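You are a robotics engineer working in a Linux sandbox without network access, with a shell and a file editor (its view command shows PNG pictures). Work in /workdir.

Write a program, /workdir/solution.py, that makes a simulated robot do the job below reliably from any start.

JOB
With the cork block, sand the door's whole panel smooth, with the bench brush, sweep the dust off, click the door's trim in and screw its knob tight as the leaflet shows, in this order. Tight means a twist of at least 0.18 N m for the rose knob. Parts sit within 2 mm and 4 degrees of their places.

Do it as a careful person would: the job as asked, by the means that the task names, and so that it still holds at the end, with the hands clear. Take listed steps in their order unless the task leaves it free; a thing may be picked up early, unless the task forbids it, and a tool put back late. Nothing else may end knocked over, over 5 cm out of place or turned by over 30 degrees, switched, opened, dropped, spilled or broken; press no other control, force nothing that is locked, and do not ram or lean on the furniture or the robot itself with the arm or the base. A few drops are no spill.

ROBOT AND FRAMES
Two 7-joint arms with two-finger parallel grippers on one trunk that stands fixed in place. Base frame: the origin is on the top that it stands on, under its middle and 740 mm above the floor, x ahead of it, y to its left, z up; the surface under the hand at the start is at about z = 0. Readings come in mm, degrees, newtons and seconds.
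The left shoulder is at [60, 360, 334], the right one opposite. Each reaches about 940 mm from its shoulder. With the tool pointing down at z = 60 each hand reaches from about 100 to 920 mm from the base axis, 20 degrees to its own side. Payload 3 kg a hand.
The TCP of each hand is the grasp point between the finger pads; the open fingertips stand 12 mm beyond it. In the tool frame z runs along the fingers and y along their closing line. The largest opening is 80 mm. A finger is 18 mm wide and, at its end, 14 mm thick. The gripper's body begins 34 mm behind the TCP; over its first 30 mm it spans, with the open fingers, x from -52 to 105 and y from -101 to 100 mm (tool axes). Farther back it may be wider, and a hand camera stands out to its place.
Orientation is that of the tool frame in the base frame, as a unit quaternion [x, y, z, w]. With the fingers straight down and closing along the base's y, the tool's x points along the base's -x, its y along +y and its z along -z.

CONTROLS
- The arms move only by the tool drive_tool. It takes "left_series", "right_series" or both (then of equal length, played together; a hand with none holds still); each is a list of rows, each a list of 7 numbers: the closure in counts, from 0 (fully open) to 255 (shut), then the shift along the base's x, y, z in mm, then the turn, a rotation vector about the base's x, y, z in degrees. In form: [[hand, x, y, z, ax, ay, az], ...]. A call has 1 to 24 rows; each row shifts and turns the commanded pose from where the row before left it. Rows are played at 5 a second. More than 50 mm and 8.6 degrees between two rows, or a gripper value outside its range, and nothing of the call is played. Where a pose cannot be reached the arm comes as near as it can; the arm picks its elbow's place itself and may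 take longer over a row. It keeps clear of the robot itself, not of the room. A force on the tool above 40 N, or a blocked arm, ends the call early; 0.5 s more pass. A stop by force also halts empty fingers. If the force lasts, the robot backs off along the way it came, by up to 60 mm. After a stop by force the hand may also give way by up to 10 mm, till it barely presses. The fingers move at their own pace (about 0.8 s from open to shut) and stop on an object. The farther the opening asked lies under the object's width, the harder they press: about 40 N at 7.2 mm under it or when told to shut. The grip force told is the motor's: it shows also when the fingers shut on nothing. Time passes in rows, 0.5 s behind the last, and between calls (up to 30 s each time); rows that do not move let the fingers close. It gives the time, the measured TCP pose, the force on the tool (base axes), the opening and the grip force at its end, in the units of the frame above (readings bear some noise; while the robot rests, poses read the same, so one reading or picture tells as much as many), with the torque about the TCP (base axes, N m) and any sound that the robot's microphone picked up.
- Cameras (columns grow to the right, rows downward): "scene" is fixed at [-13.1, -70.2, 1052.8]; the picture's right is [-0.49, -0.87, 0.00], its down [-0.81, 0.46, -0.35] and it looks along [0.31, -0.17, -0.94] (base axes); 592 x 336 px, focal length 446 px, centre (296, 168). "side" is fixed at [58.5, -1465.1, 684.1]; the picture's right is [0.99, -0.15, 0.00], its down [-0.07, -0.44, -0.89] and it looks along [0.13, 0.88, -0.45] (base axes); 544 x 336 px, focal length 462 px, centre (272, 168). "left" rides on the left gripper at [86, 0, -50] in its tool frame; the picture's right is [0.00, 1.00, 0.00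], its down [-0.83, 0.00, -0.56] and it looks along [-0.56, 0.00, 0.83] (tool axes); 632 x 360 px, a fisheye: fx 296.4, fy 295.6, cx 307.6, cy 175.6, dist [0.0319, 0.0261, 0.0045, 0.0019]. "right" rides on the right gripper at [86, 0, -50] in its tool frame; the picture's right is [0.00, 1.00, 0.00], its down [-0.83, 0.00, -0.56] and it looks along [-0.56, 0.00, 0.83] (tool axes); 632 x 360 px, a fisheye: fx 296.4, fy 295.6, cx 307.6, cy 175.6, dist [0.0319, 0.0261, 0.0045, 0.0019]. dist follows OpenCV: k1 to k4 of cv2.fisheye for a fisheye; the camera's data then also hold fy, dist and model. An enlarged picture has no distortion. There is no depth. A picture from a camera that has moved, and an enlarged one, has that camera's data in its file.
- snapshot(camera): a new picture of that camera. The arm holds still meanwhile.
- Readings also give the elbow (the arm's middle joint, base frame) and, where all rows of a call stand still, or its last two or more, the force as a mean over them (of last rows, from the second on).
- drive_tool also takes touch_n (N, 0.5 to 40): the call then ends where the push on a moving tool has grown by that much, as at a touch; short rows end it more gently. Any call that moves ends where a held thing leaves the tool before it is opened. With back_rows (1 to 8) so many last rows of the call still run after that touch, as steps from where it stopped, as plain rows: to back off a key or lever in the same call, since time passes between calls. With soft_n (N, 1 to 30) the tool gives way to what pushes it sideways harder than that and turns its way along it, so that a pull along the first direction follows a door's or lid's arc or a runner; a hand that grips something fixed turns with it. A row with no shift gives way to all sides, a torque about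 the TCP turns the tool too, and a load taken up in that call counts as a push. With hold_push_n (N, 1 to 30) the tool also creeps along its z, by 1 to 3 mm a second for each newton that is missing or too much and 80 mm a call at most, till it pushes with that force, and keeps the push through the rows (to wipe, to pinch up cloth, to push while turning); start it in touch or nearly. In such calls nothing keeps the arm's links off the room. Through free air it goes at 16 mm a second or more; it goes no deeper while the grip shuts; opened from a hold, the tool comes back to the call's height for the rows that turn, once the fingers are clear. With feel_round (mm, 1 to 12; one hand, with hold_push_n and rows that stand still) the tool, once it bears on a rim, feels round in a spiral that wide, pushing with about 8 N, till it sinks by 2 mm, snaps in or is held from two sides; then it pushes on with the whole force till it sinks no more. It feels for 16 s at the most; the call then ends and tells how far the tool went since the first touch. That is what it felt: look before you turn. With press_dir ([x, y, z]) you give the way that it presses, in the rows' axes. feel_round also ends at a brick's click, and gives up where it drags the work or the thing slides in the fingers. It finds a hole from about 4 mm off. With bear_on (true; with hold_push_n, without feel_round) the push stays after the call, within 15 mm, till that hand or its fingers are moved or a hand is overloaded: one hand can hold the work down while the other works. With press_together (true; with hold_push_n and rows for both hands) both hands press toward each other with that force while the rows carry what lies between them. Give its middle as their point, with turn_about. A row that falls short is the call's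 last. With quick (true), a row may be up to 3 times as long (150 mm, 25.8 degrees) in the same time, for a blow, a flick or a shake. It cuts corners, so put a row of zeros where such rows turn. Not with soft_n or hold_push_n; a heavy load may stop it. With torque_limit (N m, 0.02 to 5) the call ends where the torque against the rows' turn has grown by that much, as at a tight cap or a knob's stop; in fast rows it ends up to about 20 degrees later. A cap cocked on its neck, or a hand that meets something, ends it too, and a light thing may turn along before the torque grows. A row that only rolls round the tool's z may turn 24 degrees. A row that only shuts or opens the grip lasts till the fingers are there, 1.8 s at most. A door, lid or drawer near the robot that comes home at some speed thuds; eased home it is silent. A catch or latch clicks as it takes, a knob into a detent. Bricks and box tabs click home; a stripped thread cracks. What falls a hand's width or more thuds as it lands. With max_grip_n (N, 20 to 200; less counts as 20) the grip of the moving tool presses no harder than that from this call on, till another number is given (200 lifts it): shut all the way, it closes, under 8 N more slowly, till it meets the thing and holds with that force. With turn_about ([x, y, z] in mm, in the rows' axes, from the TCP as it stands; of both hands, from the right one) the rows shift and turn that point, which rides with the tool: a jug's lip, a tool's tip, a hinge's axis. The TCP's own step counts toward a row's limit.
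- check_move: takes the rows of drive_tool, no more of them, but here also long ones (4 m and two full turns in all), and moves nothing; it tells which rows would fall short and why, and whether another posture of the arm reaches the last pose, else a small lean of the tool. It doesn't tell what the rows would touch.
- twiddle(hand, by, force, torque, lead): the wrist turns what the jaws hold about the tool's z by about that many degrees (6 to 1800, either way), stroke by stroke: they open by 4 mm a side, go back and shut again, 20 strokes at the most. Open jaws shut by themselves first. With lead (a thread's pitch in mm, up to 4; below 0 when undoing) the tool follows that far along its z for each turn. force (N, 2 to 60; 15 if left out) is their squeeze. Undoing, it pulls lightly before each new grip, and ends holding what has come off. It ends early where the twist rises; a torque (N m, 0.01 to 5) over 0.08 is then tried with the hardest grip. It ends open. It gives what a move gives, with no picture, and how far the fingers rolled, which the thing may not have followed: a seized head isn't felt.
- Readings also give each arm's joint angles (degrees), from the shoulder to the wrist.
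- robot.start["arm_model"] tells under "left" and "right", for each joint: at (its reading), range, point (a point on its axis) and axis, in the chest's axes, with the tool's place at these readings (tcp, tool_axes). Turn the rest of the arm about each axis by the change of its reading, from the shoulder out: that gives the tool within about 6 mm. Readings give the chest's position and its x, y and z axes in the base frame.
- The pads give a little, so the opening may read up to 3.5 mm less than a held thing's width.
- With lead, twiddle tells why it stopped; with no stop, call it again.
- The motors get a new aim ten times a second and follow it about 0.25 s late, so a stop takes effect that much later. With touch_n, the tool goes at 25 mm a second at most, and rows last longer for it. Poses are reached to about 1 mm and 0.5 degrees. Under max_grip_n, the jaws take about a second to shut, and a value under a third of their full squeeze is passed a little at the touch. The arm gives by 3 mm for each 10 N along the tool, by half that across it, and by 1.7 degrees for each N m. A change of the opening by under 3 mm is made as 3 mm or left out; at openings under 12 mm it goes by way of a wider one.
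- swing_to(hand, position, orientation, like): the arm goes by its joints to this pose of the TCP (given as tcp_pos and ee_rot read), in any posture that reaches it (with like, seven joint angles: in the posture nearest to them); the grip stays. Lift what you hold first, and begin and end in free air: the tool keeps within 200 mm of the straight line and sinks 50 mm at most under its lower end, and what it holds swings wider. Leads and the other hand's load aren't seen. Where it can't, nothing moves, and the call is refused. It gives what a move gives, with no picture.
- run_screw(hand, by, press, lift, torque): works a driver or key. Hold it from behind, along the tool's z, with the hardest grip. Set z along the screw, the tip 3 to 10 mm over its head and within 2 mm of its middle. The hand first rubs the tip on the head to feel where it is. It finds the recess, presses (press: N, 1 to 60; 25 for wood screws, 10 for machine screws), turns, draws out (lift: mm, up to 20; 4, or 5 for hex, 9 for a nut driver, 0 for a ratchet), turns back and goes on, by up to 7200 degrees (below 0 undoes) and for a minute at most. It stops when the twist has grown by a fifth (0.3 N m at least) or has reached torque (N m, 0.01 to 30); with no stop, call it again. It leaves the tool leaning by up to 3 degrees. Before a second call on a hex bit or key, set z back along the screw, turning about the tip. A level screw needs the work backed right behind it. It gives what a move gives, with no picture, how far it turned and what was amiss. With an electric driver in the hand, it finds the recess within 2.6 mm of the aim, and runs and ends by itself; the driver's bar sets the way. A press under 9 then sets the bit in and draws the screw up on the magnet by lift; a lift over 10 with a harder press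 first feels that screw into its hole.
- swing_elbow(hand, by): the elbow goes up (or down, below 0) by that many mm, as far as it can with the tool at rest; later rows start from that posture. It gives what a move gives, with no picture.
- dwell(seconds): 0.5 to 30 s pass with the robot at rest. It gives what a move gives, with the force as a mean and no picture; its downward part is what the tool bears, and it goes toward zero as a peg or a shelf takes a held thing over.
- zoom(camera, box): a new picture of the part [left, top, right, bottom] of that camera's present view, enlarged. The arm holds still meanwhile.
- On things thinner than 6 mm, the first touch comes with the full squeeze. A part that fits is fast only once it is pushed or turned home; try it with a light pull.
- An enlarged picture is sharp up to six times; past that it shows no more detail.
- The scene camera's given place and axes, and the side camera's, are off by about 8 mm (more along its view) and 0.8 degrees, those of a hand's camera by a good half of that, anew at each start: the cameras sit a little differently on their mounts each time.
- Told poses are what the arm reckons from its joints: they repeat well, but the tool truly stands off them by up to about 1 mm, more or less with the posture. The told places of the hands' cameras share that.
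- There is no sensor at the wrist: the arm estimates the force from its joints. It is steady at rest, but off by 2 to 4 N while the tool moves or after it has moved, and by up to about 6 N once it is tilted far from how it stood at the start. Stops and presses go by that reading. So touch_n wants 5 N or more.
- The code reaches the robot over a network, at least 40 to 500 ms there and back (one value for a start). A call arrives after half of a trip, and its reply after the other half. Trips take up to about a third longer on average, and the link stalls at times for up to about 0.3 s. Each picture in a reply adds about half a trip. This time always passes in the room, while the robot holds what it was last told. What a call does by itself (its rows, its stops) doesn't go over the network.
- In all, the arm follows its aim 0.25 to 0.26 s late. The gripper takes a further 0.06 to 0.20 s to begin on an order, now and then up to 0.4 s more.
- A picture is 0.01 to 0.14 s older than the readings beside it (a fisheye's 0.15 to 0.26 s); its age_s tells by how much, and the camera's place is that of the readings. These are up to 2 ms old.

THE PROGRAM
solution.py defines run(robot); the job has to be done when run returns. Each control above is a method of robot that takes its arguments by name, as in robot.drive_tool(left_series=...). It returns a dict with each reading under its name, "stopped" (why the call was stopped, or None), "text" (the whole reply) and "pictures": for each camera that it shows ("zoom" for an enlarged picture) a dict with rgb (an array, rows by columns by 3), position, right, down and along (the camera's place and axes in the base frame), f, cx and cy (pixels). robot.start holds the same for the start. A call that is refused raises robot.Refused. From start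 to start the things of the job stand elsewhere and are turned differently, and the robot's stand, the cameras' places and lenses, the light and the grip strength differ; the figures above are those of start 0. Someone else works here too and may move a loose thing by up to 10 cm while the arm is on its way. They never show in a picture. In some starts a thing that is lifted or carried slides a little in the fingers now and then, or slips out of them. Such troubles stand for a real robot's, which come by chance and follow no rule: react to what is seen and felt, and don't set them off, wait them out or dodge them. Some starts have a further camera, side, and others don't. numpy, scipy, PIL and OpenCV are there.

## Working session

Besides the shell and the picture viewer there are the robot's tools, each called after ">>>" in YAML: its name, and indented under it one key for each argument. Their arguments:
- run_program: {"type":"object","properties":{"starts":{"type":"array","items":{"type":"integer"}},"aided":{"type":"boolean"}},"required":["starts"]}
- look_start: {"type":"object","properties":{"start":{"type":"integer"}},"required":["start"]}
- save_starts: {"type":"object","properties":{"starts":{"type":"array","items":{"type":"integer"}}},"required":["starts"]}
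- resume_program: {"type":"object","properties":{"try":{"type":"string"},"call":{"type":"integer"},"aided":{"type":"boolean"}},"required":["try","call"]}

Start 0 reads:
clock: 0.0
left_tcp_pos: [583.4, -14.1, 329.5]
left_ee_rot: [-0.002, 1.0, -0.001, 0.0]
left_contact_force: [0.0, 0.0, 0.0]
left_torque: [0.0, 0.0, 0.0]
left_grip_width: 79.9
left_grasp_force: 0.0
left_joint angles: [31.8, 16.8, 4.2, 96.6, -1.2, 66.6, 36.5]
left_elbow: [201.0, 265.1, 612.9]
right_tcp_pos: [442.0, -473.2, 355.1]
right_ee_rot: [0.001, 1.0, 0.002, 0.0]
right_contact_force: [0.0, 0.0, 0.0]
right_torque: [0.0, 0.0, 0.0]
right_grip_width: 79.9
right_grasp_force: 0.0
right_joint angles: [-15.5, -27.3, -1.0, 142.7, -0.3, 64.6, -16.2]
right_elbow: [-8.9, -342.0, 653.0]
chest position: [-0.0, 0.1, 333.9]
chest axes: [[1.0, 0.0, 0.0], [0.0, 1.0, 0.0], [0.0, 0.0, 1.0]]
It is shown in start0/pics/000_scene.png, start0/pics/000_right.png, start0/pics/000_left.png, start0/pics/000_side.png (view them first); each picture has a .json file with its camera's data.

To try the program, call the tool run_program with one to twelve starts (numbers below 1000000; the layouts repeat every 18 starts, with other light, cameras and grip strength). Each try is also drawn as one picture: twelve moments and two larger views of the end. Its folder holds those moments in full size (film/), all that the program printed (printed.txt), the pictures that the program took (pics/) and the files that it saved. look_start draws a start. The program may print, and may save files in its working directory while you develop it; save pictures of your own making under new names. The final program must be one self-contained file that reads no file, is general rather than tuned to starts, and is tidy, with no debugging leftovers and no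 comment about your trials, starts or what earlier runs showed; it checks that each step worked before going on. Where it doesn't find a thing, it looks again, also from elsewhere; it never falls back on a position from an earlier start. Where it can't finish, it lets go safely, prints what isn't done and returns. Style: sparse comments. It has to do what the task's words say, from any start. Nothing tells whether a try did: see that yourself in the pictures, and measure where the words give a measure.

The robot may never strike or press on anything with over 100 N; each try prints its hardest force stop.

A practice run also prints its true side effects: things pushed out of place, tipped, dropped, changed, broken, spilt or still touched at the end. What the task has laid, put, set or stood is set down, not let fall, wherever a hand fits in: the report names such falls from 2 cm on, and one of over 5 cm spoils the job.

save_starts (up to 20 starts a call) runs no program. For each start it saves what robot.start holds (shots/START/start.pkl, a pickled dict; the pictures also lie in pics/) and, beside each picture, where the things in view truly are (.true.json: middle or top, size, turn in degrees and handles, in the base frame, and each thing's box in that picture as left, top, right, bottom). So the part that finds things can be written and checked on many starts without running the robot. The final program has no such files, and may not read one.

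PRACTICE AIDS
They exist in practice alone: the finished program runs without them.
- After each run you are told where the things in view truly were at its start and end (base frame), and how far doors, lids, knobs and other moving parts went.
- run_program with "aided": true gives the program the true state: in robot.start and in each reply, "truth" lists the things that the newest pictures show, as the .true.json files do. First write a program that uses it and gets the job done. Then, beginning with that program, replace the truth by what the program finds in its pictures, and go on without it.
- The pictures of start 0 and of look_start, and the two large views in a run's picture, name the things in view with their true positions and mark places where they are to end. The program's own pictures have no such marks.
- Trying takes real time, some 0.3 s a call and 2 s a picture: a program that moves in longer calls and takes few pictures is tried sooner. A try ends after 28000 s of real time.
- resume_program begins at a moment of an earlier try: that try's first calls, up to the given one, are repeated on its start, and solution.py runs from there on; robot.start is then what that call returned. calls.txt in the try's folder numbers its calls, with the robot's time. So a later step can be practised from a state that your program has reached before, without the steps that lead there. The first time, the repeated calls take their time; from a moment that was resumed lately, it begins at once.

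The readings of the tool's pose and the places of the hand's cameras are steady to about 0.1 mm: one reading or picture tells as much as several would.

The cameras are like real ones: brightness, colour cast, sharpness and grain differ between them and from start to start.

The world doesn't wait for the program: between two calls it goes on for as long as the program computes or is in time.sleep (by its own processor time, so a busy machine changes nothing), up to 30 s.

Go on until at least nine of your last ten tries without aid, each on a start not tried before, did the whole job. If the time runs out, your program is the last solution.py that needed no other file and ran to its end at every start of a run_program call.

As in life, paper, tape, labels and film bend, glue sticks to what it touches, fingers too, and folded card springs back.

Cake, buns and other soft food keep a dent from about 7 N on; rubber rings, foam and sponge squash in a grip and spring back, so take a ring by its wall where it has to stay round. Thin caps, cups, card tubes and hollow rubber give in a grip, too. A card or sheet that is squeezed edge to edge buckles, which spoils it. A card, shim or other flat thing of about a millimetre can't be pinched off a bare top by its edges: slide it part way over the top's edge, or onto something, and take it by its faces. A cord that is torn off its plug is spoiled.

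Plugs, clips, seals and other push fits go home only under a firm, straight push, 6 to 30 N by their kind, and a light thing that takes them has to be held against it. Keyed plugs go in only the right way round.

```bash
cd /workdir; ls -laR . | head -60; cat start0/pics/*.json; nproc; free -g; python3 -c "import cv2, scipy, numpy; print(cv2.__version__, scipy.__version__, numpy.__version__)"; pip list 2>/dev/null
```

```text
.:
total 16
drwxr-xr-x  4 agent agent 4096 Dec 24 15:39 .
drwxr-xr-x 22 root  root  4096 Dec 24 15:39 ..
drwxr-xr-x  2 agent agent 4096 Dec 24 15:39 pics
drwxr-xr-x  3 agent agent 4096 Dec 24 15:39 start0

./pics:
total 8
drwxr-xr-x 2 agent agent 4096 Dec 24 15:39 .
drwxr-xr-x 4 agent agent 4096 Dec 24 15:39 ..

./start0:
total 12
drwxr-xr-x 3 agent agent 4096 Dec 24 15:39 .
drwxr-xr-x 4 agent agent 4096 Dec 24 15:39 ..
drwxr-xr-x 2 agent agent 4096 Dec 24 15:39 pics

./start0/pics:
total 1256
drwxr-xr-x 2 agent agent   4096 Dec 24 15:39 .
drwxr-xr-x 3 agent agent   4096 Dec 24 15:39 ..
-rw-r--r-- 1 agent agent    269 Jan  1  1970 000_left.json
-rw-r--r-- 1 agent agent 272077 Jan  1  1970 000_left.png
-rw-r--r-- 1 agent agent    266 Jan  1  1970 000_right.json
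-rw-r--r-- 1 agent agent 379935 Jan  1  1970 000_right.png
-rw-r--r-- 1 agent agent    197 Jan  1  1970 000_scene.json
-rw-r--r-- 1 agent agent 309243 Jan  1  1970 000_scene.png
-rw-r--r-- 1 agent agent    193 Jan  1  1970 000_side.json
-rw-r--r-- 1 agent agent 292424 Jan  1  1970 000_side.png
{"position": [497.4, -14.6, 379.5], "right": [-0.0016, 1.0, -0.0015], "down": [0.8276, 0.0022, 0.5614], "along": [0.5614, -0.0003, -0.8275], "f": 296.4, "cx": 307.6, "cy": 175.6, "fy": 295.6, "dist": [0.0319, 0.0261, 0.0045, 0.0019], "model": "fisheye", "age_s": 0.185}{"position": [356.8, -472.9, 406.2], "right": [0.0023, 1.0, 0.0034], "down": [0.8272, -0.0037, 0.562], "along": [0.562, 0.0015, -0.8272], "f": 296.4, "cx": 307.6, "cy": 175.6, "fy": 295.6, "dist": [0.0319, 0.0261, 0.0045, 0.0019], "model": "fisheye", "age_s": 0.215}{"position": [-13.1, -70.2, 1052.8], "right": [-0.4934, -0.8698, 0.0], "down": [-0.8142, 0.4618, -0.3519], "along": [0.3061, -0.1736, -0.9361], "f": 446.1, "cx": 296.0, "cy": 168.0, "age_s": 0.081}{"position": [58.5, -1465.1, 684.1], "right": [0.9887, -0.1502, 0.0], "down": [-0.0676, -0.4449, -0.893], "along": [0.1341, 0.8829, -0.45], "f": 461.6, "cx": 272.0, "cy": 168.0, "age_s": 0.101}2
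               total        used        free      shared  buff/cache   available
Mem:               3           0           3           0           0           3
Swap:              0           0           0
4.12.0 1.16.1 2.3.5
```

View /workdir/start0/pics/000_scene.png

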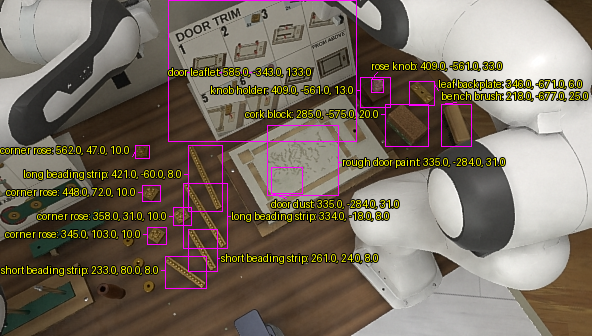

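View /workdir/start0/pics/000_right.png

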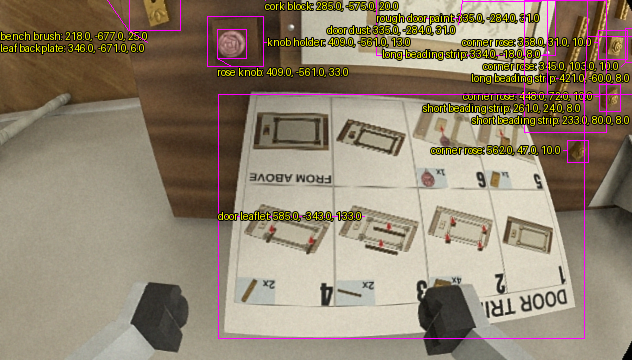

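View /workdir/start0/pics/000_left.png

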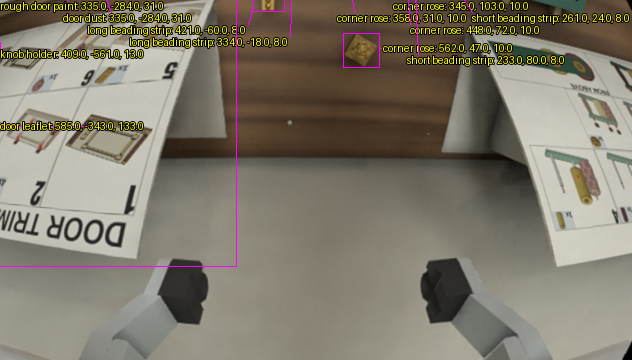

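View /workdir/start0/pics/000_side.png

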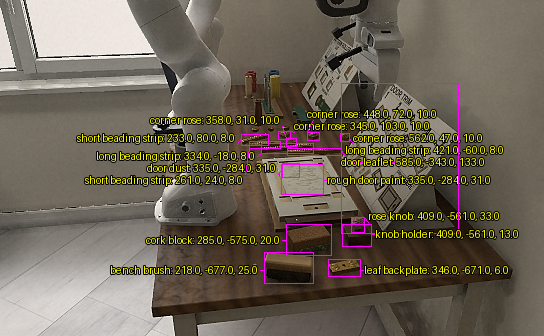

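>>> save_starts:
  starts: [0,1,2,3,4,5,6,7,8,9,10,11,12,13,14,15,16,17]

```text
shots/0: start.pkl, pics/000_scene.true.json, pics/000_right.true.json, pics/000_left.true.json, pics/000_side.true.json
shots/1: start.pkl, pics/000_scene.true.json, pics/000_right.true.json, pics/000_left.true.json, pics/000_side.true.json
shots/2: start.pkl, pics/000_scene.true.json, pics/000_right.true.json, pics/000_left.true.json, pics/000_side.true.json
shots/3: start.pkl, pics/000_scene.true.json, pics/000_right.true.json, pics/000_left.true.json, pics/000_side.true.json
shots/4: start.pkl, pics/000_scene.true.json, pics/000_right.true.json, pics/000_left.true.json, pics/000_side.true.json
shots/5: start.pkl, pics/000_scene.true.json, pics/000_right.true.json, pics/000_left.true.json, pics/000_side.true.json
shots/6: start.pkl, pics/000_scene.true.json, pics/000_right.true.json, pics/000_left.true.json, pics/000_side.true.json
shots/7: start.pkl, pics/000_scene.true.json, pics/000_right.true.json, pics/000_left.true.json, pics/000_side.true.json
shots/8: start.pkl, pics/000_scene.true.json, pics/000_right.true.json, pics/000_left.true.json, pics/000_side.true.json
shots/9: start.pkl, pics/000_scene.true.json, pics/000_right.true.json, pics/000_left.true.json, pics/000_side.true.json
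shots/10: start.pkl, pics/000_scene.true.json, pics/000_right.true.json, pics/000_left.true.json, pics/000_side.true.json
shots/11: start.pkl, pics/000_scene.true.json, pics/000_right.true.json, pics/000_left.true.json, pics/000_side.true.json
shots/12: start.pkl, pics/000_scene.true.json, pics/000_right.true.json, pics/000_left.true.json, pics/000_side.true.json
shots/13: start.pkl, pics/000_scene.true.json, pics/000_right.true.json, pics/000_left.true.json, pics/000_side.true.json
shots/14: start.pkl, pics/000_scene.true.json, pics/000_right.true.json, pics/000_left.true.json, pics/000_side.true.json
shots/15: start.pkl, pics/000_scene.true.json, pics/000_right.true.json, pics/000_left.true.json, pics/000_side.true.json
shots/16: start.pkl, pics/000_scene.true.json, pics/000_right.true.json, pics/000_left.true.json, pics/000_side.true.json
shots/17: start.pkl, pics/000_scene.true.json, pics/000_right.true.json, pics/000_left.true.json, pics/000_side.true.json
```

```bash
cd /workdir; ls -R shots/0; cat shots/0/pics/000_scene.true.json; echo; python3 -c "
import pickle
s=pickle.load(open('shots/0/start.pkl','rb'))
for k,v in s.items():
    if k=='pictures':
        for c,p in v.items(): print(c,{a:(b.shape if a=='rgb' else b) for a,b in p.items()})
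    else: print(k,':',v)
"
```

```text
shots/0:
pics
start.pkl

shots/0/pics:
000_left.json
000_left.png
000_left.true.json
000_right.json
000_right.png
000_right.true.json
000_scene.json
000_scene.png
000_scene.true.json
000_side.json
000_side.png
000_side.true.json
{"time_s": 0.0, "things": [{"name": "cork block", "centre": [285.0, -575.0, 20.0], "size": [96.0, 54.0, 40.0], "yaw": 10.0, "tilt": 0, "foot_top_z": [0.0, 40.0], "box": [385, 104, 428, 146]}, {"name": "rough door paint", "centre": [335.0, -284.0, 31.0], "size": [180.0, 105.0, 1.0], "yaw": -90.0, "tilt": 0, "foot_top_z": [30.0, 31.0], "box": [267, 125, 338, 195]}, {"name": "bench brush", "centre": [218.0, -677.0, 25.0], "size": [104.0, 36.0, 50.0], "yaw": -18.0, "tilt": 0, "foot_top_z": [0.0, 50.0], "box": [441, 104, 471, 146]}, {"name": "door dust", "centre": [335.0, -284.0, 31.0], "size": [180.0, 105.0, 1.0], "yaw": -90.0, "tilt": 0, "foot_top_z": [30.0, 31.0], "box": [271, 167, 302, 193]}, {"name": "leaf backplate", "centre": [346.0, -671.0, 6.0], "size": [28.0, 66.0, 11.0], "yaw": -82.0, "tilt": 0, "foot_top_z": [0.0, 11.0], "box": [409, 81, 434, 105]}, {"name": "corner rose", "centre": [345.0, 103.0, 10.0], "size": [30.0, 30.0, 20.0], "yaw": -61.0, "tilt": 0, "foot_top_z": [0.0, 20.0], "box": [147, 227, 166, 244]}, {"name": "corner rose", "centre": [358.0, 31.0, 10.0], "size": [30.0, 30.0, 20.0], "yaw": -85.0, "tilt": 0, "foot_top_z": [0.0, 20.0], "box": [173, 207, 191, 225]}, {"name": "corner rose", "centre": [562.0, 47.0, 10.0], "size": [30.0, 30.0, 20.0], "yaw": -117.0, "tilt": 0, "foot_top_z": [0.0, 20.0], "box": [135, 145, 149, 158]}, {"name": "corner rose", "centre": [448.0, 72.0, 10.0], "size": [30.0, 30.0, 20.0], "yaw": -59.0, "tilt": 0, "foot_top_z": [0.0, 20.0], "box": [142, 185, 160, 201]}, {"name":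 "long beading strip", "centre": [421.0, -60.0, 8.0], "size": [184.0, 14.0, 16.0], "yaw": -3.0, "tilt": 0, "foot_top_z": [0.0, 16.0], "box": [188, 145, 222, 211]}, {"name": "long beading strip", "centre": [334.0, -18.0, 8.0], "size": [184.0, 14.0, 16.0], "yaw": 4.0, "tilt": 0, "foot_top_z": [0.0, 16.0], "box": [183, 183, 227, 248]}, {"name": "short beading strip", "centre": [261.0, 24.0, 8.0], "size": [14.0, 108.0, 16.0], "yaw": -86.0, "tilt": 0, "foot_top_z": [0.0, 16.0], "box": [188, 229, 217, 271]}, {"name": "short beading strip", "centre": [233.0, 80.0, 8.0], "size": [14.0, 108.0, 16.0], "yaw": -64.0, "tilt": 0, "foot_top_z": [0.0, 16.0], "box": [165, 256, 206, 288]}, {"name": "rose knob", "centre": [409.0, -561.0, 33.0], "size": [31.0, 31.0, 50.0], "yaw": -90.0, "tilt": 0, "foot_top_z": [8.0, 58.0], "box": [371, 79, 383, 92]}, {"name": "door leaflet", "centre": [585.0, -343.0, 133.0], "size": [420.0, 193.0, 265.0], "yaw": -92.0, "tilt": 0, "foot_top_z": [0.0, 265.0], "box": [168, 0, 356, 141]}, {"name": "knob holder", "centre": [409.0, -561.0, 13.0], "size": [56.0, 56.0, 26.0], "yaw": -90.0, "tilt": 0, "foot_top_z": [0.0, 26.0], "box": [360, 77, 390, 107]}]}
stopped : None
text : clock: 0.0
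left_tcp_pos: [583.4, -14.1, 329.5]
left_ee_rot: [-0.002, 1.0, -0.001, 0.0]
left_contact_force: [0.0, 0.0, 0.0]
left_torque: [0.0, 0.0, 0.0]
left_grip_width: 79.9
left_grasp_force: 0.0
left_joint angles: [31.8, 16.8, 4.2, 96.6, -1.2, 66.6, 36.5]
left_elbow: [201.0, 265.1, 612.9]
right_tcp_pos: [442.0, -473.2, 355.1]
right_ee_rot: [0.001, 1.0, 0.002, 0.0]
right_contact_force: [0.0, 0.0, 0.0]
right_torque: [0.0, 0.0, 0.0]
right_grip_width: 79.9
right_grasp_force: 0.0
right_joint angles: [-15.5, -27.3, -1.0, 142.7, -0.3, 64.6, -16.2]
right_elbow: [-8.9, -342.0, 653.0]
chest position: [-0.0, 0.1, 333.9]
chest axes: [[1.0, 0.0, 0.0], [0.0, 1.0, 0.0], [0.0, 0.0, 1.0]]
clock : 0.0
left_tcp_pos : [583.4, -14.1, 329.5]
left_ee_rot : [-0.002, 1.0, -0.001, 0.0]
left_contact_force : [0.0, 0.0, 0.0]
left_torque : [0.0, 0.0, 0.0]
left_grip_width : 79.9
left_grasp_force : 0.0
left_joint angles : [31.8, 16.8, 4.2, 96.6, -1.2, 66.6, 36.5]
left_elbow : [201.0, 265.1, 612.9]
right_tcp_pos : [442.0, -473.2, 355.1]
right_ee_rot : [0.001, 1.0, 0.002, 0.0]
right_contact_force : [0.0, 0.0, 0.0]
right_torque : [0.0, 0.0, 0.0]
right_grip_width : 79.9
right_grasp_force : 0.0
right_joint angles : [-15.5, -27.3, -1.0, 142.7, -0.3, 64.6, -16.2]
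right_elbow : [-8.9, -342.0, 653.0]
chest position : [-0.0, 0.1, 333.9]
chest axes : [[1.0, 0.0, 0.0], [0.0, 1.0, 0.0], [0.0, 0.0, 1.0]]
scene {'position': array([ -13.1,  -70.2, 1052.8]), 'right': array([-0.4934, -0.8698,  0.    ]), 'down': array([-0.8142,  0.4618, -0.3519]), 'along': array([ 0.3061, -0.1736, -0.9361]), 'f': 446.1, 'cx': 296.0, 'cy': 168.0, 'age_s': 0.081, 'rgb': (336, 592, 3)}
right {'position': array([ 356.8, -472.9,  406.2]), 'right': array([0.0023, 1.    , 0.0034]), 'down': array([ 0.8272, -0.0037,  0.562 ]), 'along': array([ 0.562 ,  0.0015, -0.8272]), 'f': 296.4, 'cx': 307.6, 'cy': 175.6, 'fy': 295.6, 'dist': array([0.0319, 0.0261, 0.0045, 0.0019]), 'model': 'fisheye', 'age_s': 0.215, 'rgb': (360, 632, 3)}
left {'position': array([497.4, -14.6, 379.5]), 'right': array([-0.0016,  1.    , -0.0015]), 'down': array([0.8276, 0.0022, 0.5614]), 'along': array([ 5.614e-01, -3.000e-04, -8.275e-01]), 'f': 296.4, 'cx': 307.6, 'cy': 175.6, 'fy': 295.6, 'dist': array([0.0319, 0.0261, 0.0045, 0.0019]), 'model': 'fisheye', 'age_s': 0.185, 'rgb': (360, 632, 3)}
side {'position': array([   58.5, -1465.1,   684.1]), 'right': array([ 0.9887, -0.1502,  0.    ]), 'down': array([-0.0676, -0.4449, -0.893 ]), 'along': array([ 0.1341,  0.8829, -0.45  ]), 'f': 461.6, 'cx': 272.0, 'cy': 168.0, 'age_s': 0.101, 'rgb': (336, 544, 3)}
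arm_model : {'left': {'at': [31.79, 16.76, 4.23, 96.62, -1.24, 66.64, 36.5], 'range': [[-164.0, 164.0], [-99.0, 99.0], [-164.0, 164.0], [6.0, 174.0], [-164.0, 164.0], [-33.0, 179.0], [-209.0, 119.0]], 'point': [[60.0, 360.0, 0.0], [60.0, 360.0, 0.0], [137.5, 312.0, 302.6], [201.2, 265.3, 278.9], [512.5, 38.4, 202.5], [512.5, 38.4, 202.5], [583.4, -13.9, 95.6]], 'axis': [[0.0, 0.0, -1.0], [0.5268, 0.85, 0.0], [-0.2451, 0.1519, -0.9575], [0.5855, 0.8104, -0.0213], [-0.7393, 0.5445, 0.3961], [0.5925, 0.8056, -0.0015], [0.0006, 0.0014, 1.0]], 'slides': [False, False, False, False, False, False, False], 'tcp': [583.3, -14.0, -4.4], 'tool_axes': [[-1.0, -0.0029, 0.0006], [-0.0029, 1.0, -0.0014], [-0.0006, -0.0014, -1.0]]}, 'right': {'at': [-15.5, -27.29, -1.0, 142.7, -0.28, 64.64, -16.22], 'range': [[-164.0, 164.0], [-99.0, 99.0], [-164.0, 164.0], [6.0, 174.0], [-164.0, 164.0], [-33.0, 179.0], [-209.0, 119.0]], 'point': [[60.0, -360.0, 0.0], [60.0, -360.0, 0.0], [-79.6, -321.3, 280.9], [-9.4, -342.3, 318.7], [357.6, -449.5, 228.4], [357.6, -449.5, 228.4], [442.0, -473.7, 121.3]], 'axis': [[0.0, 0.0, 1.0], [0.2673, 0.9636, 0.0], [-0.4418, 0.1226, 0.8887], [0.2823, 0.9593, 0.008], [0.8675, -0.2517, -0.4291], [0.2803, 0.9599, 0.0037], [0.0002, 0.0038, -1.0]], 'slides': [False, False, False, False, False, False, False], 'tcp': [442.1, -473.3, 21.3], 'tool_axes': [[-1.0, 0.0011, -0.0002], [0.0011, 1.0, 0.0038], [0.0002, 0.0038, -1.0]]}}
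```

```bash
cd /workdir; mkdir -p dev; cat > dev/mont.py <<'E'
import sys, numpy as np, cv2
def mont(files, out, cols=3, scale=1.0, label=True):
    ims=[cv2.imread(f) if isinstance(f,str) else f for f in files]
    h=max(i.shape[0] for i in ims); w=max(i.shape[1] for i in ims)
    rows=(len(ims)+cols-1)//cols
    M=np.zeros((rows*h,cols*w,3),np.uint8)
    for k,i in enumerate(ims):
        r,c=divmod(k,cols); i=i.copy()
        if label and isinstance(files[k],str): cv2.putText(i,files[k][-28:],(3,12),0,0.4,(0,255,0),1)
        M[r*h:r*h+i.shape[0],c*w:c*w+i.shape[1]]=i
    if scale!=1: M=cv2.resize(M,None,fx=scale,fy=scale,interpolation=cv2.INTER_AREA if scale<1 else cv2.INTER_CUBIC)
    cv2.imwrite(out,M)
if __name__=='__main__':
    mont(sys.argv[4:],sys.argv[1],int(sys.argv[2]),float(sys.argv[3]))
E
python3 dev/mont.py dev/m1.png 3 1 $(for i in 0 1 2 3 4 5 6 7 8; do echo shots/$i/pics/000_scene.png; done)
python3 dev/mont.py dev/m2.png 3 1 $(for i in 9 10 11 12 13 14 15 16 17; do echo shots/$i/pics/000_scene.png; done)
python3 - <<'E'
import json,pickle,glob
for i in range(18):
    T={}
    for f in glob.glob(f'shots/{i}/pics/*.true.json'):
        for t in json.load(open(f))['things']:
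            T[(t['name'],tuple(t['centre']))]=t
    s=pickle.load(open(f'shots/{i}/start.pkl','rb'))
    print('==',i,s['left_tcp_pos'],s['right_tcp_pos'],s['chest position'],list(s['pictures']), s['arm_model']['left']['point'][0])
    print('  ','; '.join(f"{k[0].replace(' beading strip','').replace('corner ','')} {int(t['centre'][0])},{int(t['centre'][1])},{int(t['centre'][2])} y{int(t['yaw'])}" for k,t in sorted(T.items()) if 'dust' not in k[0] and 'holder' not in k[0]))
E
```

```text
== 0 [583.4, -14.1, 329.5] [442.0, -473.2, 355.1] [-0.0, 0.1, 333.9] ['scene', 'right', 'left', 'side'] [60.0, 360.0, 0.0]
   bench brush 218,-677,25 y-18; cork block 285,-575,20 y10; rose 345,103,10 y-61; rose 358,31,10 y-85; rose 448,72,10 y-59; rose 562,47,10 y-117; door leaflet 585,-343,133 y-92; leaf backplate 346,-671,6 y-82; long 334,-18,8 y4; long 421,-60,8 y-3; rose knob 409,-561,33 y-90; rough door paint 335,-284,31 y-90; short 233,80,8 y-64; short 261,24,8 y-86
== 1 [557.1, -53.0, 256.4] [383.2, -463.3, 293.1] [-0.0, -0.0, 334.0] ['scene', 'right', 'left', 'side'] [60.0, 360.0, 0.0]
   bench brush 310,-656,25 y-3; cork block 337,-560,20 y4; rose 293,111,10 y-114; rose 346,38,10 y-109; rose 409,86,10 y-64; rose 523,116,10 y-129; door leaflet 581,-269,133 y-90; leaf backplate 487,-629,6 y-90; long 352,-74,8 y-5; long 414,-20,8 y-2; rose knob 464,-559,33 y-66; rough door paint 335,-284,31 y-90; short 175,81,8 y-63; short 209,19,8 y-81
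== 2 [484.9, -14.1, 282.5] [403.2, -488.6, 293.0] [-0.1, -0.0, 334.2] ['scene', 'right', 'left', 'side'] [60.0, 360.0, 0.0]
   bench brush 304,-669,25 y-5; cork block 289,-582,20 y18; rose 293,89,10 y-112; rose 378,44,10 y-105; rose 441,45,10 y-61; rose 521,82,10 y-129; door leaflet 592,-255,133 y-93; leaf backplate 421,-576,6 y-103; long 319,-77,8 y-4; long 395,-7,8 y-2; rose knob 505,-575,33 y-87; rough door paint 335,-284,31 y-90; short 162,25,8 y-102; short 202,-37,8 y-95
== 3 [577.3, -49.8, 339.3] [383.3, -551.4, 292.9] [-0.0, 0.1, 334.0] ['scene', 'right', 'left', 'side'] [60.0, 360.0, 0.0]
   bench brush 245,-667,25 y16; cork block 208,-550,20 y-24; rose 383,40,10 y-104; rose 391,91,10 y-95; rose 439,38,10 y-60; rose 527,-6,10 y-82; door leaflet 575,-255,133 y-87; leaf backplate 365,-677,6 y-83; long 325,-73,8 y2; long 377,-12,8 y-3; rose knob 514,-568,33 y-92; rough door paint 335,-284,31 y-90; short 210,-5,8 y-112; short 294,79,8 y-56
== 4 [590.8, -0.6, 255.2] [352.8, -544.6, 314.0] [-0.1, 0.1, 334.0] ['scene', 'right', 'left', 'side'] [60.0, 360.0, 0.0]
   bench brush 225,-677,25 y-6; cork block 178,-587,20 y28; rose 369,99,10 y-81; rose 427,-45,10 y-67; rose 489,100,10 y-61; rose 503,38,10 y-58; door leaflet 602,-209,133 y-90; leaf backplate 534,-641,6 y-66; long 264,-78,8 y-3; long 292,-15,8 y8; rose knob 569,-544,33 y-129; rough door paint 335,-284,31 y-90; short 239,98,8 y-66; short 264,36,8 y-88
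== 5 [484.4, -14.5, 246.1] [373.7, -460.6, 324.8] [-0.1, 0.2, 334.0] ['scene', 'right', 'left', 'side'] [60.0, 360.0, 0.0]
   bench brush 192,-659,25 y-9; cork block 189,-558,20 y-6; rose 374,106,10 y-70; rose 379,51,10 y-84; rose 434,41,10 y-115; rose 581,73,10 y-65; door leaflet 580,-227,133 y-92; leaf backplate 360,-608,6 y-80; long 282,-14,8 y2; long 297,-55,8 y1; rose knob 460,-581,33 y-88; rough door paint 335,-284,31 y-90; short 166,28,8 y-95; short 243,92,8 y-98; thumb nut 365,165,7 y0
== 6 [537.6, -99.7, 317.6] [444.8, -463.5, 353.0] [0.1, 0.0, 334.0] ['scene', 'right', 'left', 'side'] [60.0, 360.0, 0.0]
   bench brush 295,-648,25 y-12; cork block 280,-562,20 y10; rose 307,33,10 y-95; rose 378,69,10 y-128; rose 503,43,10 y-95; rose 521,125,10 y-56; door leaflet 597,-238,133 y-91; leaf backplate 426,-660,6 y-106; long 335,-81,8 y1; long 364,-32,8 y4; rose knob 510,-580,33 y-70; rough door paint 335,-284,31 y-90; short 184,53,8 y-103; short 188,99,8 y-92
== 7 [631.4, -98.7, 245.2] [435.6, -523.5, 314.2] [-0.0, 0.0, 333.8] ['scene', 'right', 'left', 'side'] [60.0, 360.0, 0.0]
   bench brush 194,-677,25 y-8; cork block 281,-568,20 y-10; rose 377,98,10 y-82; rose 434,60,10 y-77; rose 464,134,10 y-121; rose 474,-30,10 y-83; door leaflet 610,-268,133 y-90; leaf backplate 525,-637,6 y-82; long 319,-39,8 y4; long 364,-80,8 y-1; rose knob 500,-549,33 y-60; rough door paint 335,-284,31 y-90; short 186,79,8 y-110; short 277,23,8 y-88
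== 8 [530.3, -94.0, 354.9] [332.0, -452.7, 322.5] [0.1, -0.1, 334.1] ['scene', 'right', 'left', 'side'] [60.0, 360.0, 0.0]
   bench brush 298,-690,25 y1; cork block 399,-558,20 y-2; rose 329,65,10 y-93; rose 380,41,10 y-107; rose 490,133,10 y-132; rose 526,34,10 y-61; door leaflet 570,-275,133 y-91; leaf backplate 375,-636,6 y-91; long 317,-71,8 y8; long 363,-6,8 y-3; rose knob 529,-581,33 y-117; rough door paint 335,-284,31 y-90; short 179,16,8 y-112; short 242,94,8 y-89
== 9 [545.1, -27.7, 337.2] [423.5, -519.5, 355.1] [-0.1, -0.0, 334.1] ['scene', 'right', 'left', 'side'] [60.0, 360.0, 0.0]
   bench brush 161,-609,25 y29; cork block 309,-590,20 y17; rose 353,88,10 y-122; rose 404,117,10 y-91; rose 519,11,10 y-68; rose 532,65,10 y-101; door leaflet 590,-245,133 y-96; leaf backplate 561,-619,6 y-88; long 346,-13,8 y4; long 365,-73,8 y-5; rose knob 496,-539,33 y-76; rough door paint 335,-284,31 y-90; short 244,90,8 y-76; short 259,36,8 y-92
== 10 [612.2, -18.5, 352.1] [425.7, -519.1, 339.0] [-0.1, -0.0, 334.1] ['scene', 'right', 'left', 'side'] [60.0, 360.0, 0.0]
   bench brush 287,-666,25 y8; cork block 283,-570,20 y-8; rose 391,89,10 y-82; rose 403,34,10 y-92; rose 497,48,10 y-86; rose 506,121,10 y-72; door leaflet 591,-301,133 y-85; leaf backplate 434,-651,6 y-72; long 313,-58,8 y3; long 401,-11,8 y2; rose knob 479,-571,33 y-81; rough door paint 335,-284,31 y-90; short 228,35,8 y-114; short 281,105,8 y-78
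== 11 [582.2, -55.7, 284.6] [344.2, -496.6, 280.1] [0.2, -0.1, 334.1] ['scene', 'right', 'left', 'side'] [60.0, 360.0, 0.0]
   bench brush 300,-681,25 y-9; cork block 231,-572,20 y-6; rose 257,48,10 y-71; rose 366,44,10 y-86; rose 533,-11,10 y-58; rose 533,105,10 y-113; door leaflet 583,-328,133 y-88; leaf backplate 504,-604,6 y-75; long 341,-13,8 y-5; long 367,-64,8 y-6; rose knob 401,-581,33 y-82; rough door paint 335,-284,31 y-90; short 161,106,8 y-98; short 175,-56,8 y-70
== 12 [552.7, -90.6, 326.9] [357.8, -412.5, 349.2] [0.1, -0.1, 333.9] ['scene', 'right', 'left', 'side'] [60.0, 360.0, 0.0]
   bench brush 291,-654,25 y12; cork block 173,-580,20 y-4; rose 313,52,10 y-96; rose 430,-13,10 y-97; rose 505,-18,10 y-76; rose 505,104,10 y-60; door leaflet 576,-306,133 y-90; leaf backplate 353,-556,6 y-72; long 299,-4,8 y3; long 344,-63,8 y3; rose knob 480,-562,33 y-91; rough door paint 335,-284,31 y-90; short 189,54,8 y-82; short 264,126,8 y-95
== 13 [586.0, -52.0, 286.5] [335.0, -434.4, 340.8] [-0.1, 0.0, 334.1] ['scene', 'right', 'left', 'side'] [60.0, 360.0, 0.0]
   bench brush 405,-577,25 y28; cork block 242,-591,20 y-5; rose 313,97,10 y-107; rose 395,70,10 y-121; rose 447,44,10 y-92; rose 486,106,10 y-100; door leaflet 587,-199,133 y-92; leaf backplate 493,-676,6 y-98; long 367,-66,8 y2; long 369,-18,8 y-8; rose knob 527,-487,33 y-99; rough door paint 335,-284,31 y-90; short 174,3,8 y-112; short 197,61,8 y-90
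== 14 [482.4, -49.8, 255.3] [401.6, -438.5, 266.2] [0.1, 0.1, 334.1] ['scene', 'right', 'left', 'side'] [60.0, 360.0, 0.0]
   bench brush 313,-670,25 y-19; cork block 203,-561,20 y-5; rose 319,89,10 y-79; rose 379,82,10 y-94; rose 456,31,10 y-100; rose 457,113,10 y-94; door leaflet 591,-199,133 y-90; leaf backplate 451,-676,6 y-79; long 326,-79,8 y0; long 367,-26,8 y7; rose knob 555,-563,33 y-123; rough door paint 335,-284,31 y-90; short 184,-6,8 y-119; short 222,83,8 y-92
== 15 [573.2, -12.2, 279.9] [396.1, -466.1, 354.3] [-0.1, 0.2, 334.1] ['scene', 'right', 'left', 'side'] [60.0, 360.0, 0.0]
   bench brush 258,-682,25 y0; cork block 359,-586,20 y-10; rose 368,89,10 y-82; rose 382,15,10 y-71; rose 426,79,10 y-72; rose 544,-6,10 y-119; door leaflet 577,-288,133 y-88; leaf backplate 487,-644,6 y-98; long 247,-17,8 y-6; long 287,-75,8 y9; rose knob 486,-576,33 y-103; rough door paint 335,-284,31 y-90; short 204,109,8 y-100; short 241,43,8 y-91
== 16 [549.7, -106.8, 289.7] [398.9, -572.8, 333.5] [-0.1, -0.2, 334.0] ['scene', 'right', 'left', 'side'] [60.0, 360.0, 0.0]
   bench brush 270,-669,25 y14; cork block 307,-575,20 y-2; rose 375,115,10 y-91; rose 390,49,10 y-59; rose 544,38,10 y-98; rose 554,107,10 y-92; door leaflet 590,-367,133 y-88; leaf backplate 520,-655,6 y-125; long 279,-75,8 y-4; long 386,-16,8 y-5; rose knob 413,-580,33 y-94; rough door paint 335,-284,31 y-90; short 258,107,8 y-110; short 265,42,8 y-94
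== 17 [567.4, -1.6, 249.9] [431.0, -462.2, 349.0] [0.1, -0.2, 333.9] ['scene', 'right', 'left', 'side'] [60.0, 360.0, 0.0]
   bench brush 278,-671,25 y9; cork block 384,-557,20 y1; rose 385,106,10 y-99; rose 388,55,10 y-80; rose 537,116,10 y-67; rose 554,30,10 y-110; door leaflet 608,-221,133 y-88; leaf backplate 521,-631,6 y-102; long 281,-18,8 y-2; long 322,-74,8 y4; rose knob 546,-531,33 y-122; rough door paint 335,-284,31 y-90; short 264,56,8 y-92; short 264,116,8 y-97; thumb nut 365,165,7 y0
```

View /workdir/dev/m1.png

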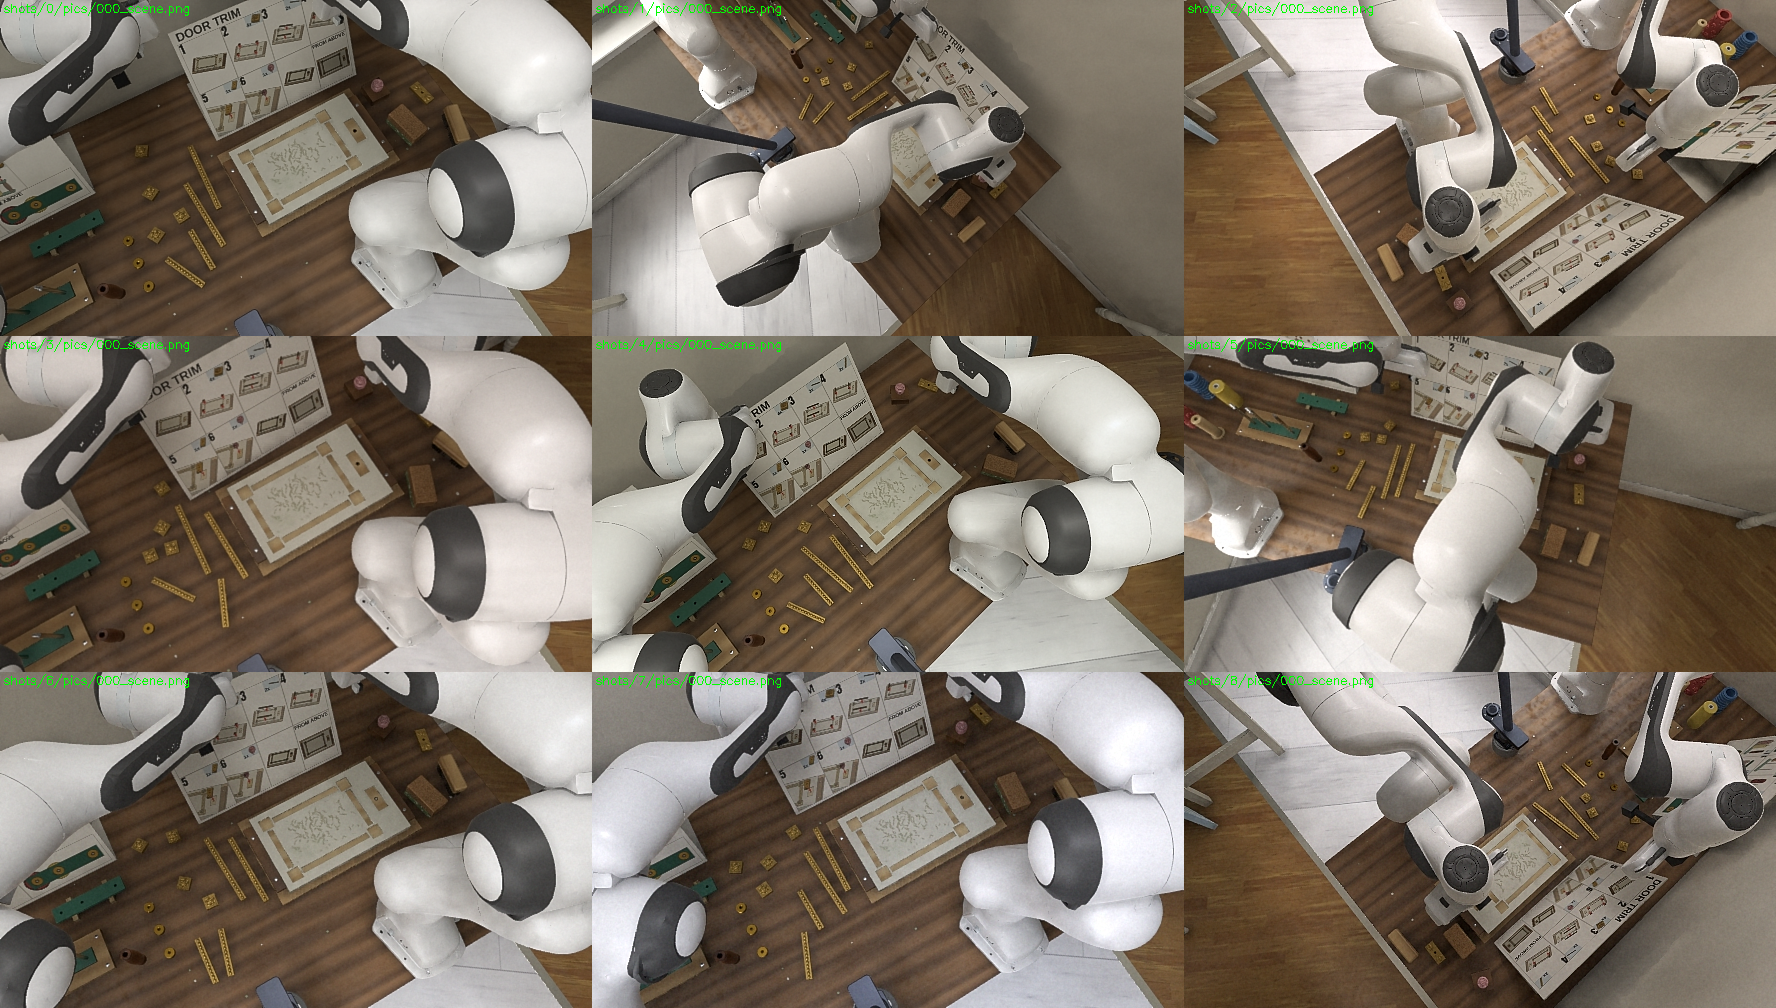

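View /workdir/dev/m2.png

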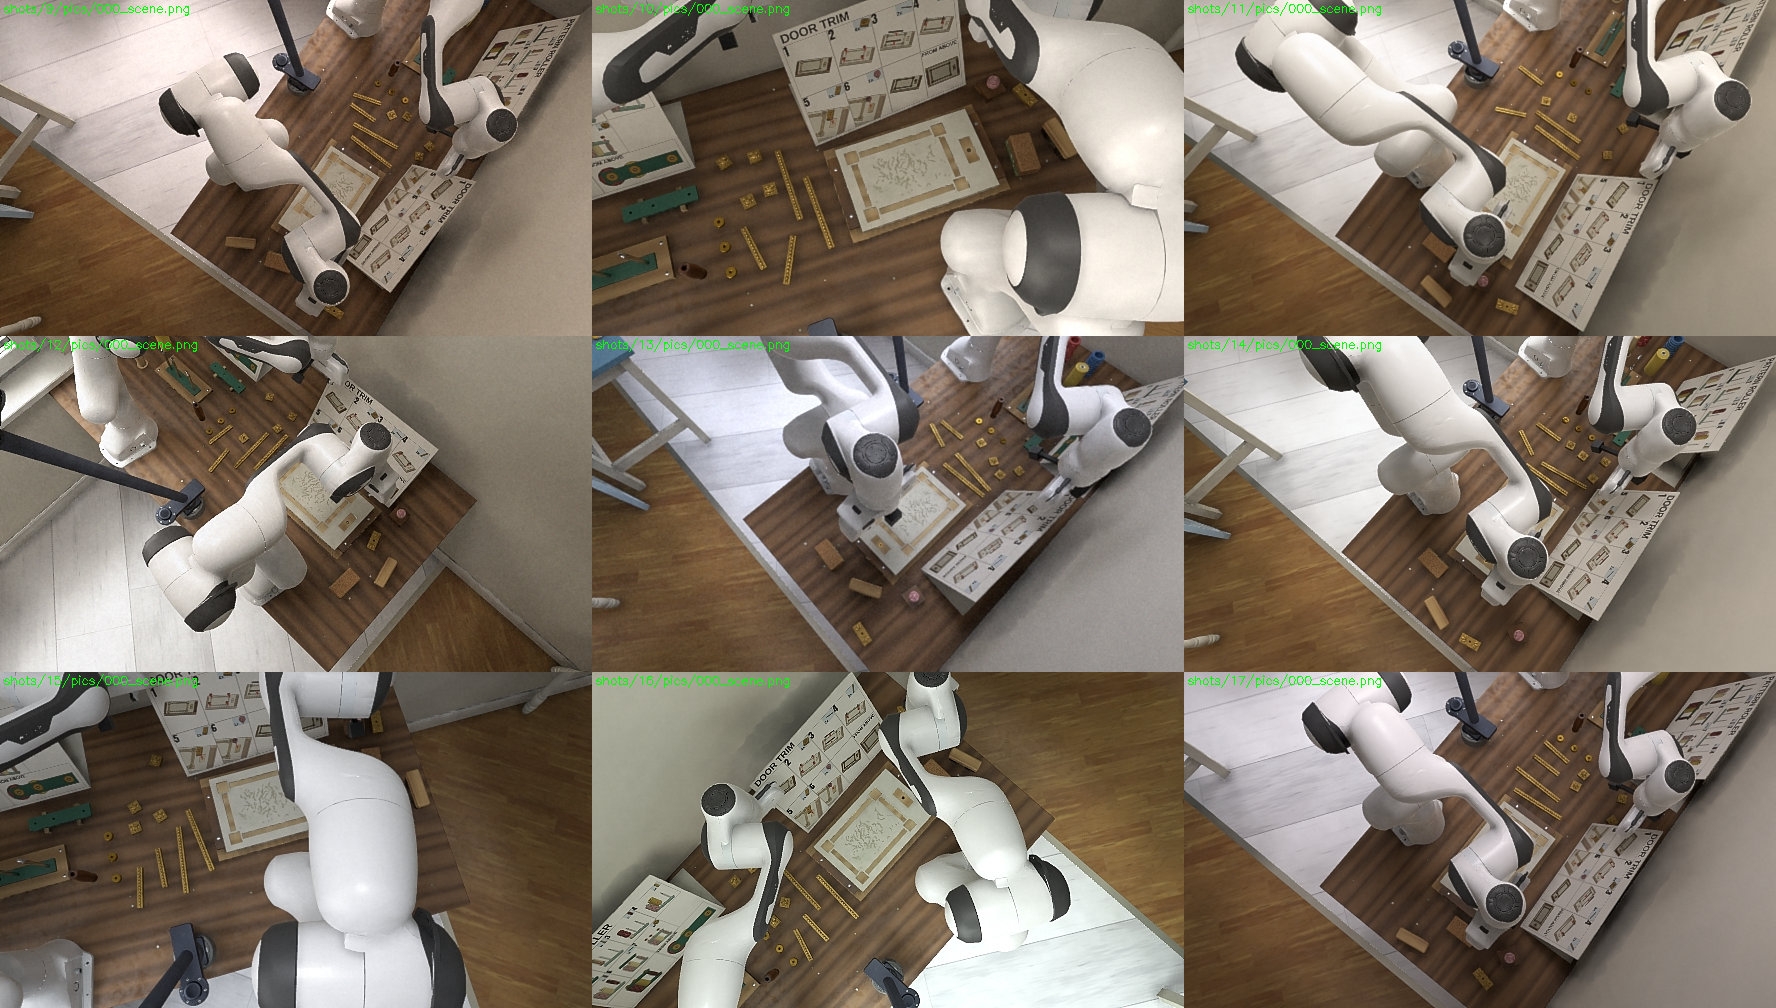

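```bash
cd /workdir; cat > dev/lib0.py <<'E'
import numpy as np, cv2, pickle, json
from scipy.spatial.transform import Rotation as Rot

def down(yaw=0.0, pitch=0.0):
    return Rot.from_euler('z', yaw, degrees=True) * Rot.from_euler('y', pitch, degrees=True) * Rot.from_quat([0, 1, 0, 0])

class Arm:
    def __init__(s, robot, side):
        s.r, s.side = robot, side
        s.take(robot.start); s.grip = 0
    def take(s, o):
        s.o = o
        s.p = np.array(o[s.side + '_tcp_pos'], float)
        s.R = Rot.from_quat(o[s.side + '_ee_rot'])
    def rows(s, rows, **kw):
        o = s.r.drive_tool(**{s.side + '_series': [[float(v) for v in r] for r in rows]}, **kw)
        s.take(o)
        if o['stopped']: print('STOP', o['stopped'])
        return o
    def go(s, p=None, R=None, step=40, astep=8, grip=None, **kw):
        if grip is not None: s.grip = grip
        p = s.p if p is None else np.array(p, float); R = s.R if R is None else R
        d = p - s.p; rv = (R * s.R.inv()).as_rotvec(degrees=True)
        n = max(1, int(np.ceil(max(np.linalg.norm(d) / step, np.linalg.norm(rv) / astep))))
        rows = [[s.grip, *(d / n), *(rv / n)]] * n
        for i in range(0, n, 24):
            o = s.rows(rows[i:i + 24], **kw)
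            if o['stopped']: break
        return o
def save(name, pic):
    cv2.imwrite(name + '.png', pic['rgb'][..., ::-1])
    json.dump({k: (v.tolist() if hasattr(v, 'tolist') else v) for k, v in pic.items() if k != 'rgb'}, open(name + '.json', 'w'))
E
cat dev/lib0.py > solution.py; cat >> solution.py <<'E'

def run(robot):
    a = Arm(robot, 'right'); l = Arm(robot, 'left')
    print([k for k in dir(robot) if not k.startswith('_')])
    o = l.go([450, 350, 380])
    print(o['text']); print(o.keys(), o['pictures'].keys())
    a.go([400, -343, 330], down(0, -15))
    o = robot.snapshot(camera='right'); print(o['text']); save('leaf', o['pictures']['right'])
    for i, (x0, y0) in enumerate([(100, 60), (300, 60), (100, 180), (300, 180)]):
        o = robot.zoom(camera='right', box=[x0, y0, x0 + 230, y0 + 140]); save(f'leafz{i}', o['pictures']['zoom'])
    print(o['text'])
    a.go([330, -300, 250], down(0, 25))
    o = robot.snapshot(camera='right'); save('door', o['pictures']['right'])
    o = robot.zoom(camera='right', box=[150, 60, 470, 280]); save('doorz', o['pictures']['zoom'])
    a.go([330, -600, 220], down(0, 25))
    o = robot.snapshot(camera='right'); save('tools', o['pictures']['right'])
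    a.go([350, 0, 250], down(0, 25))
    o = robot.snapshot(camera='right'); save('parts', o['pictures']['right'])
    print(o.get('truth'))
E
```

```text
(no output)
```

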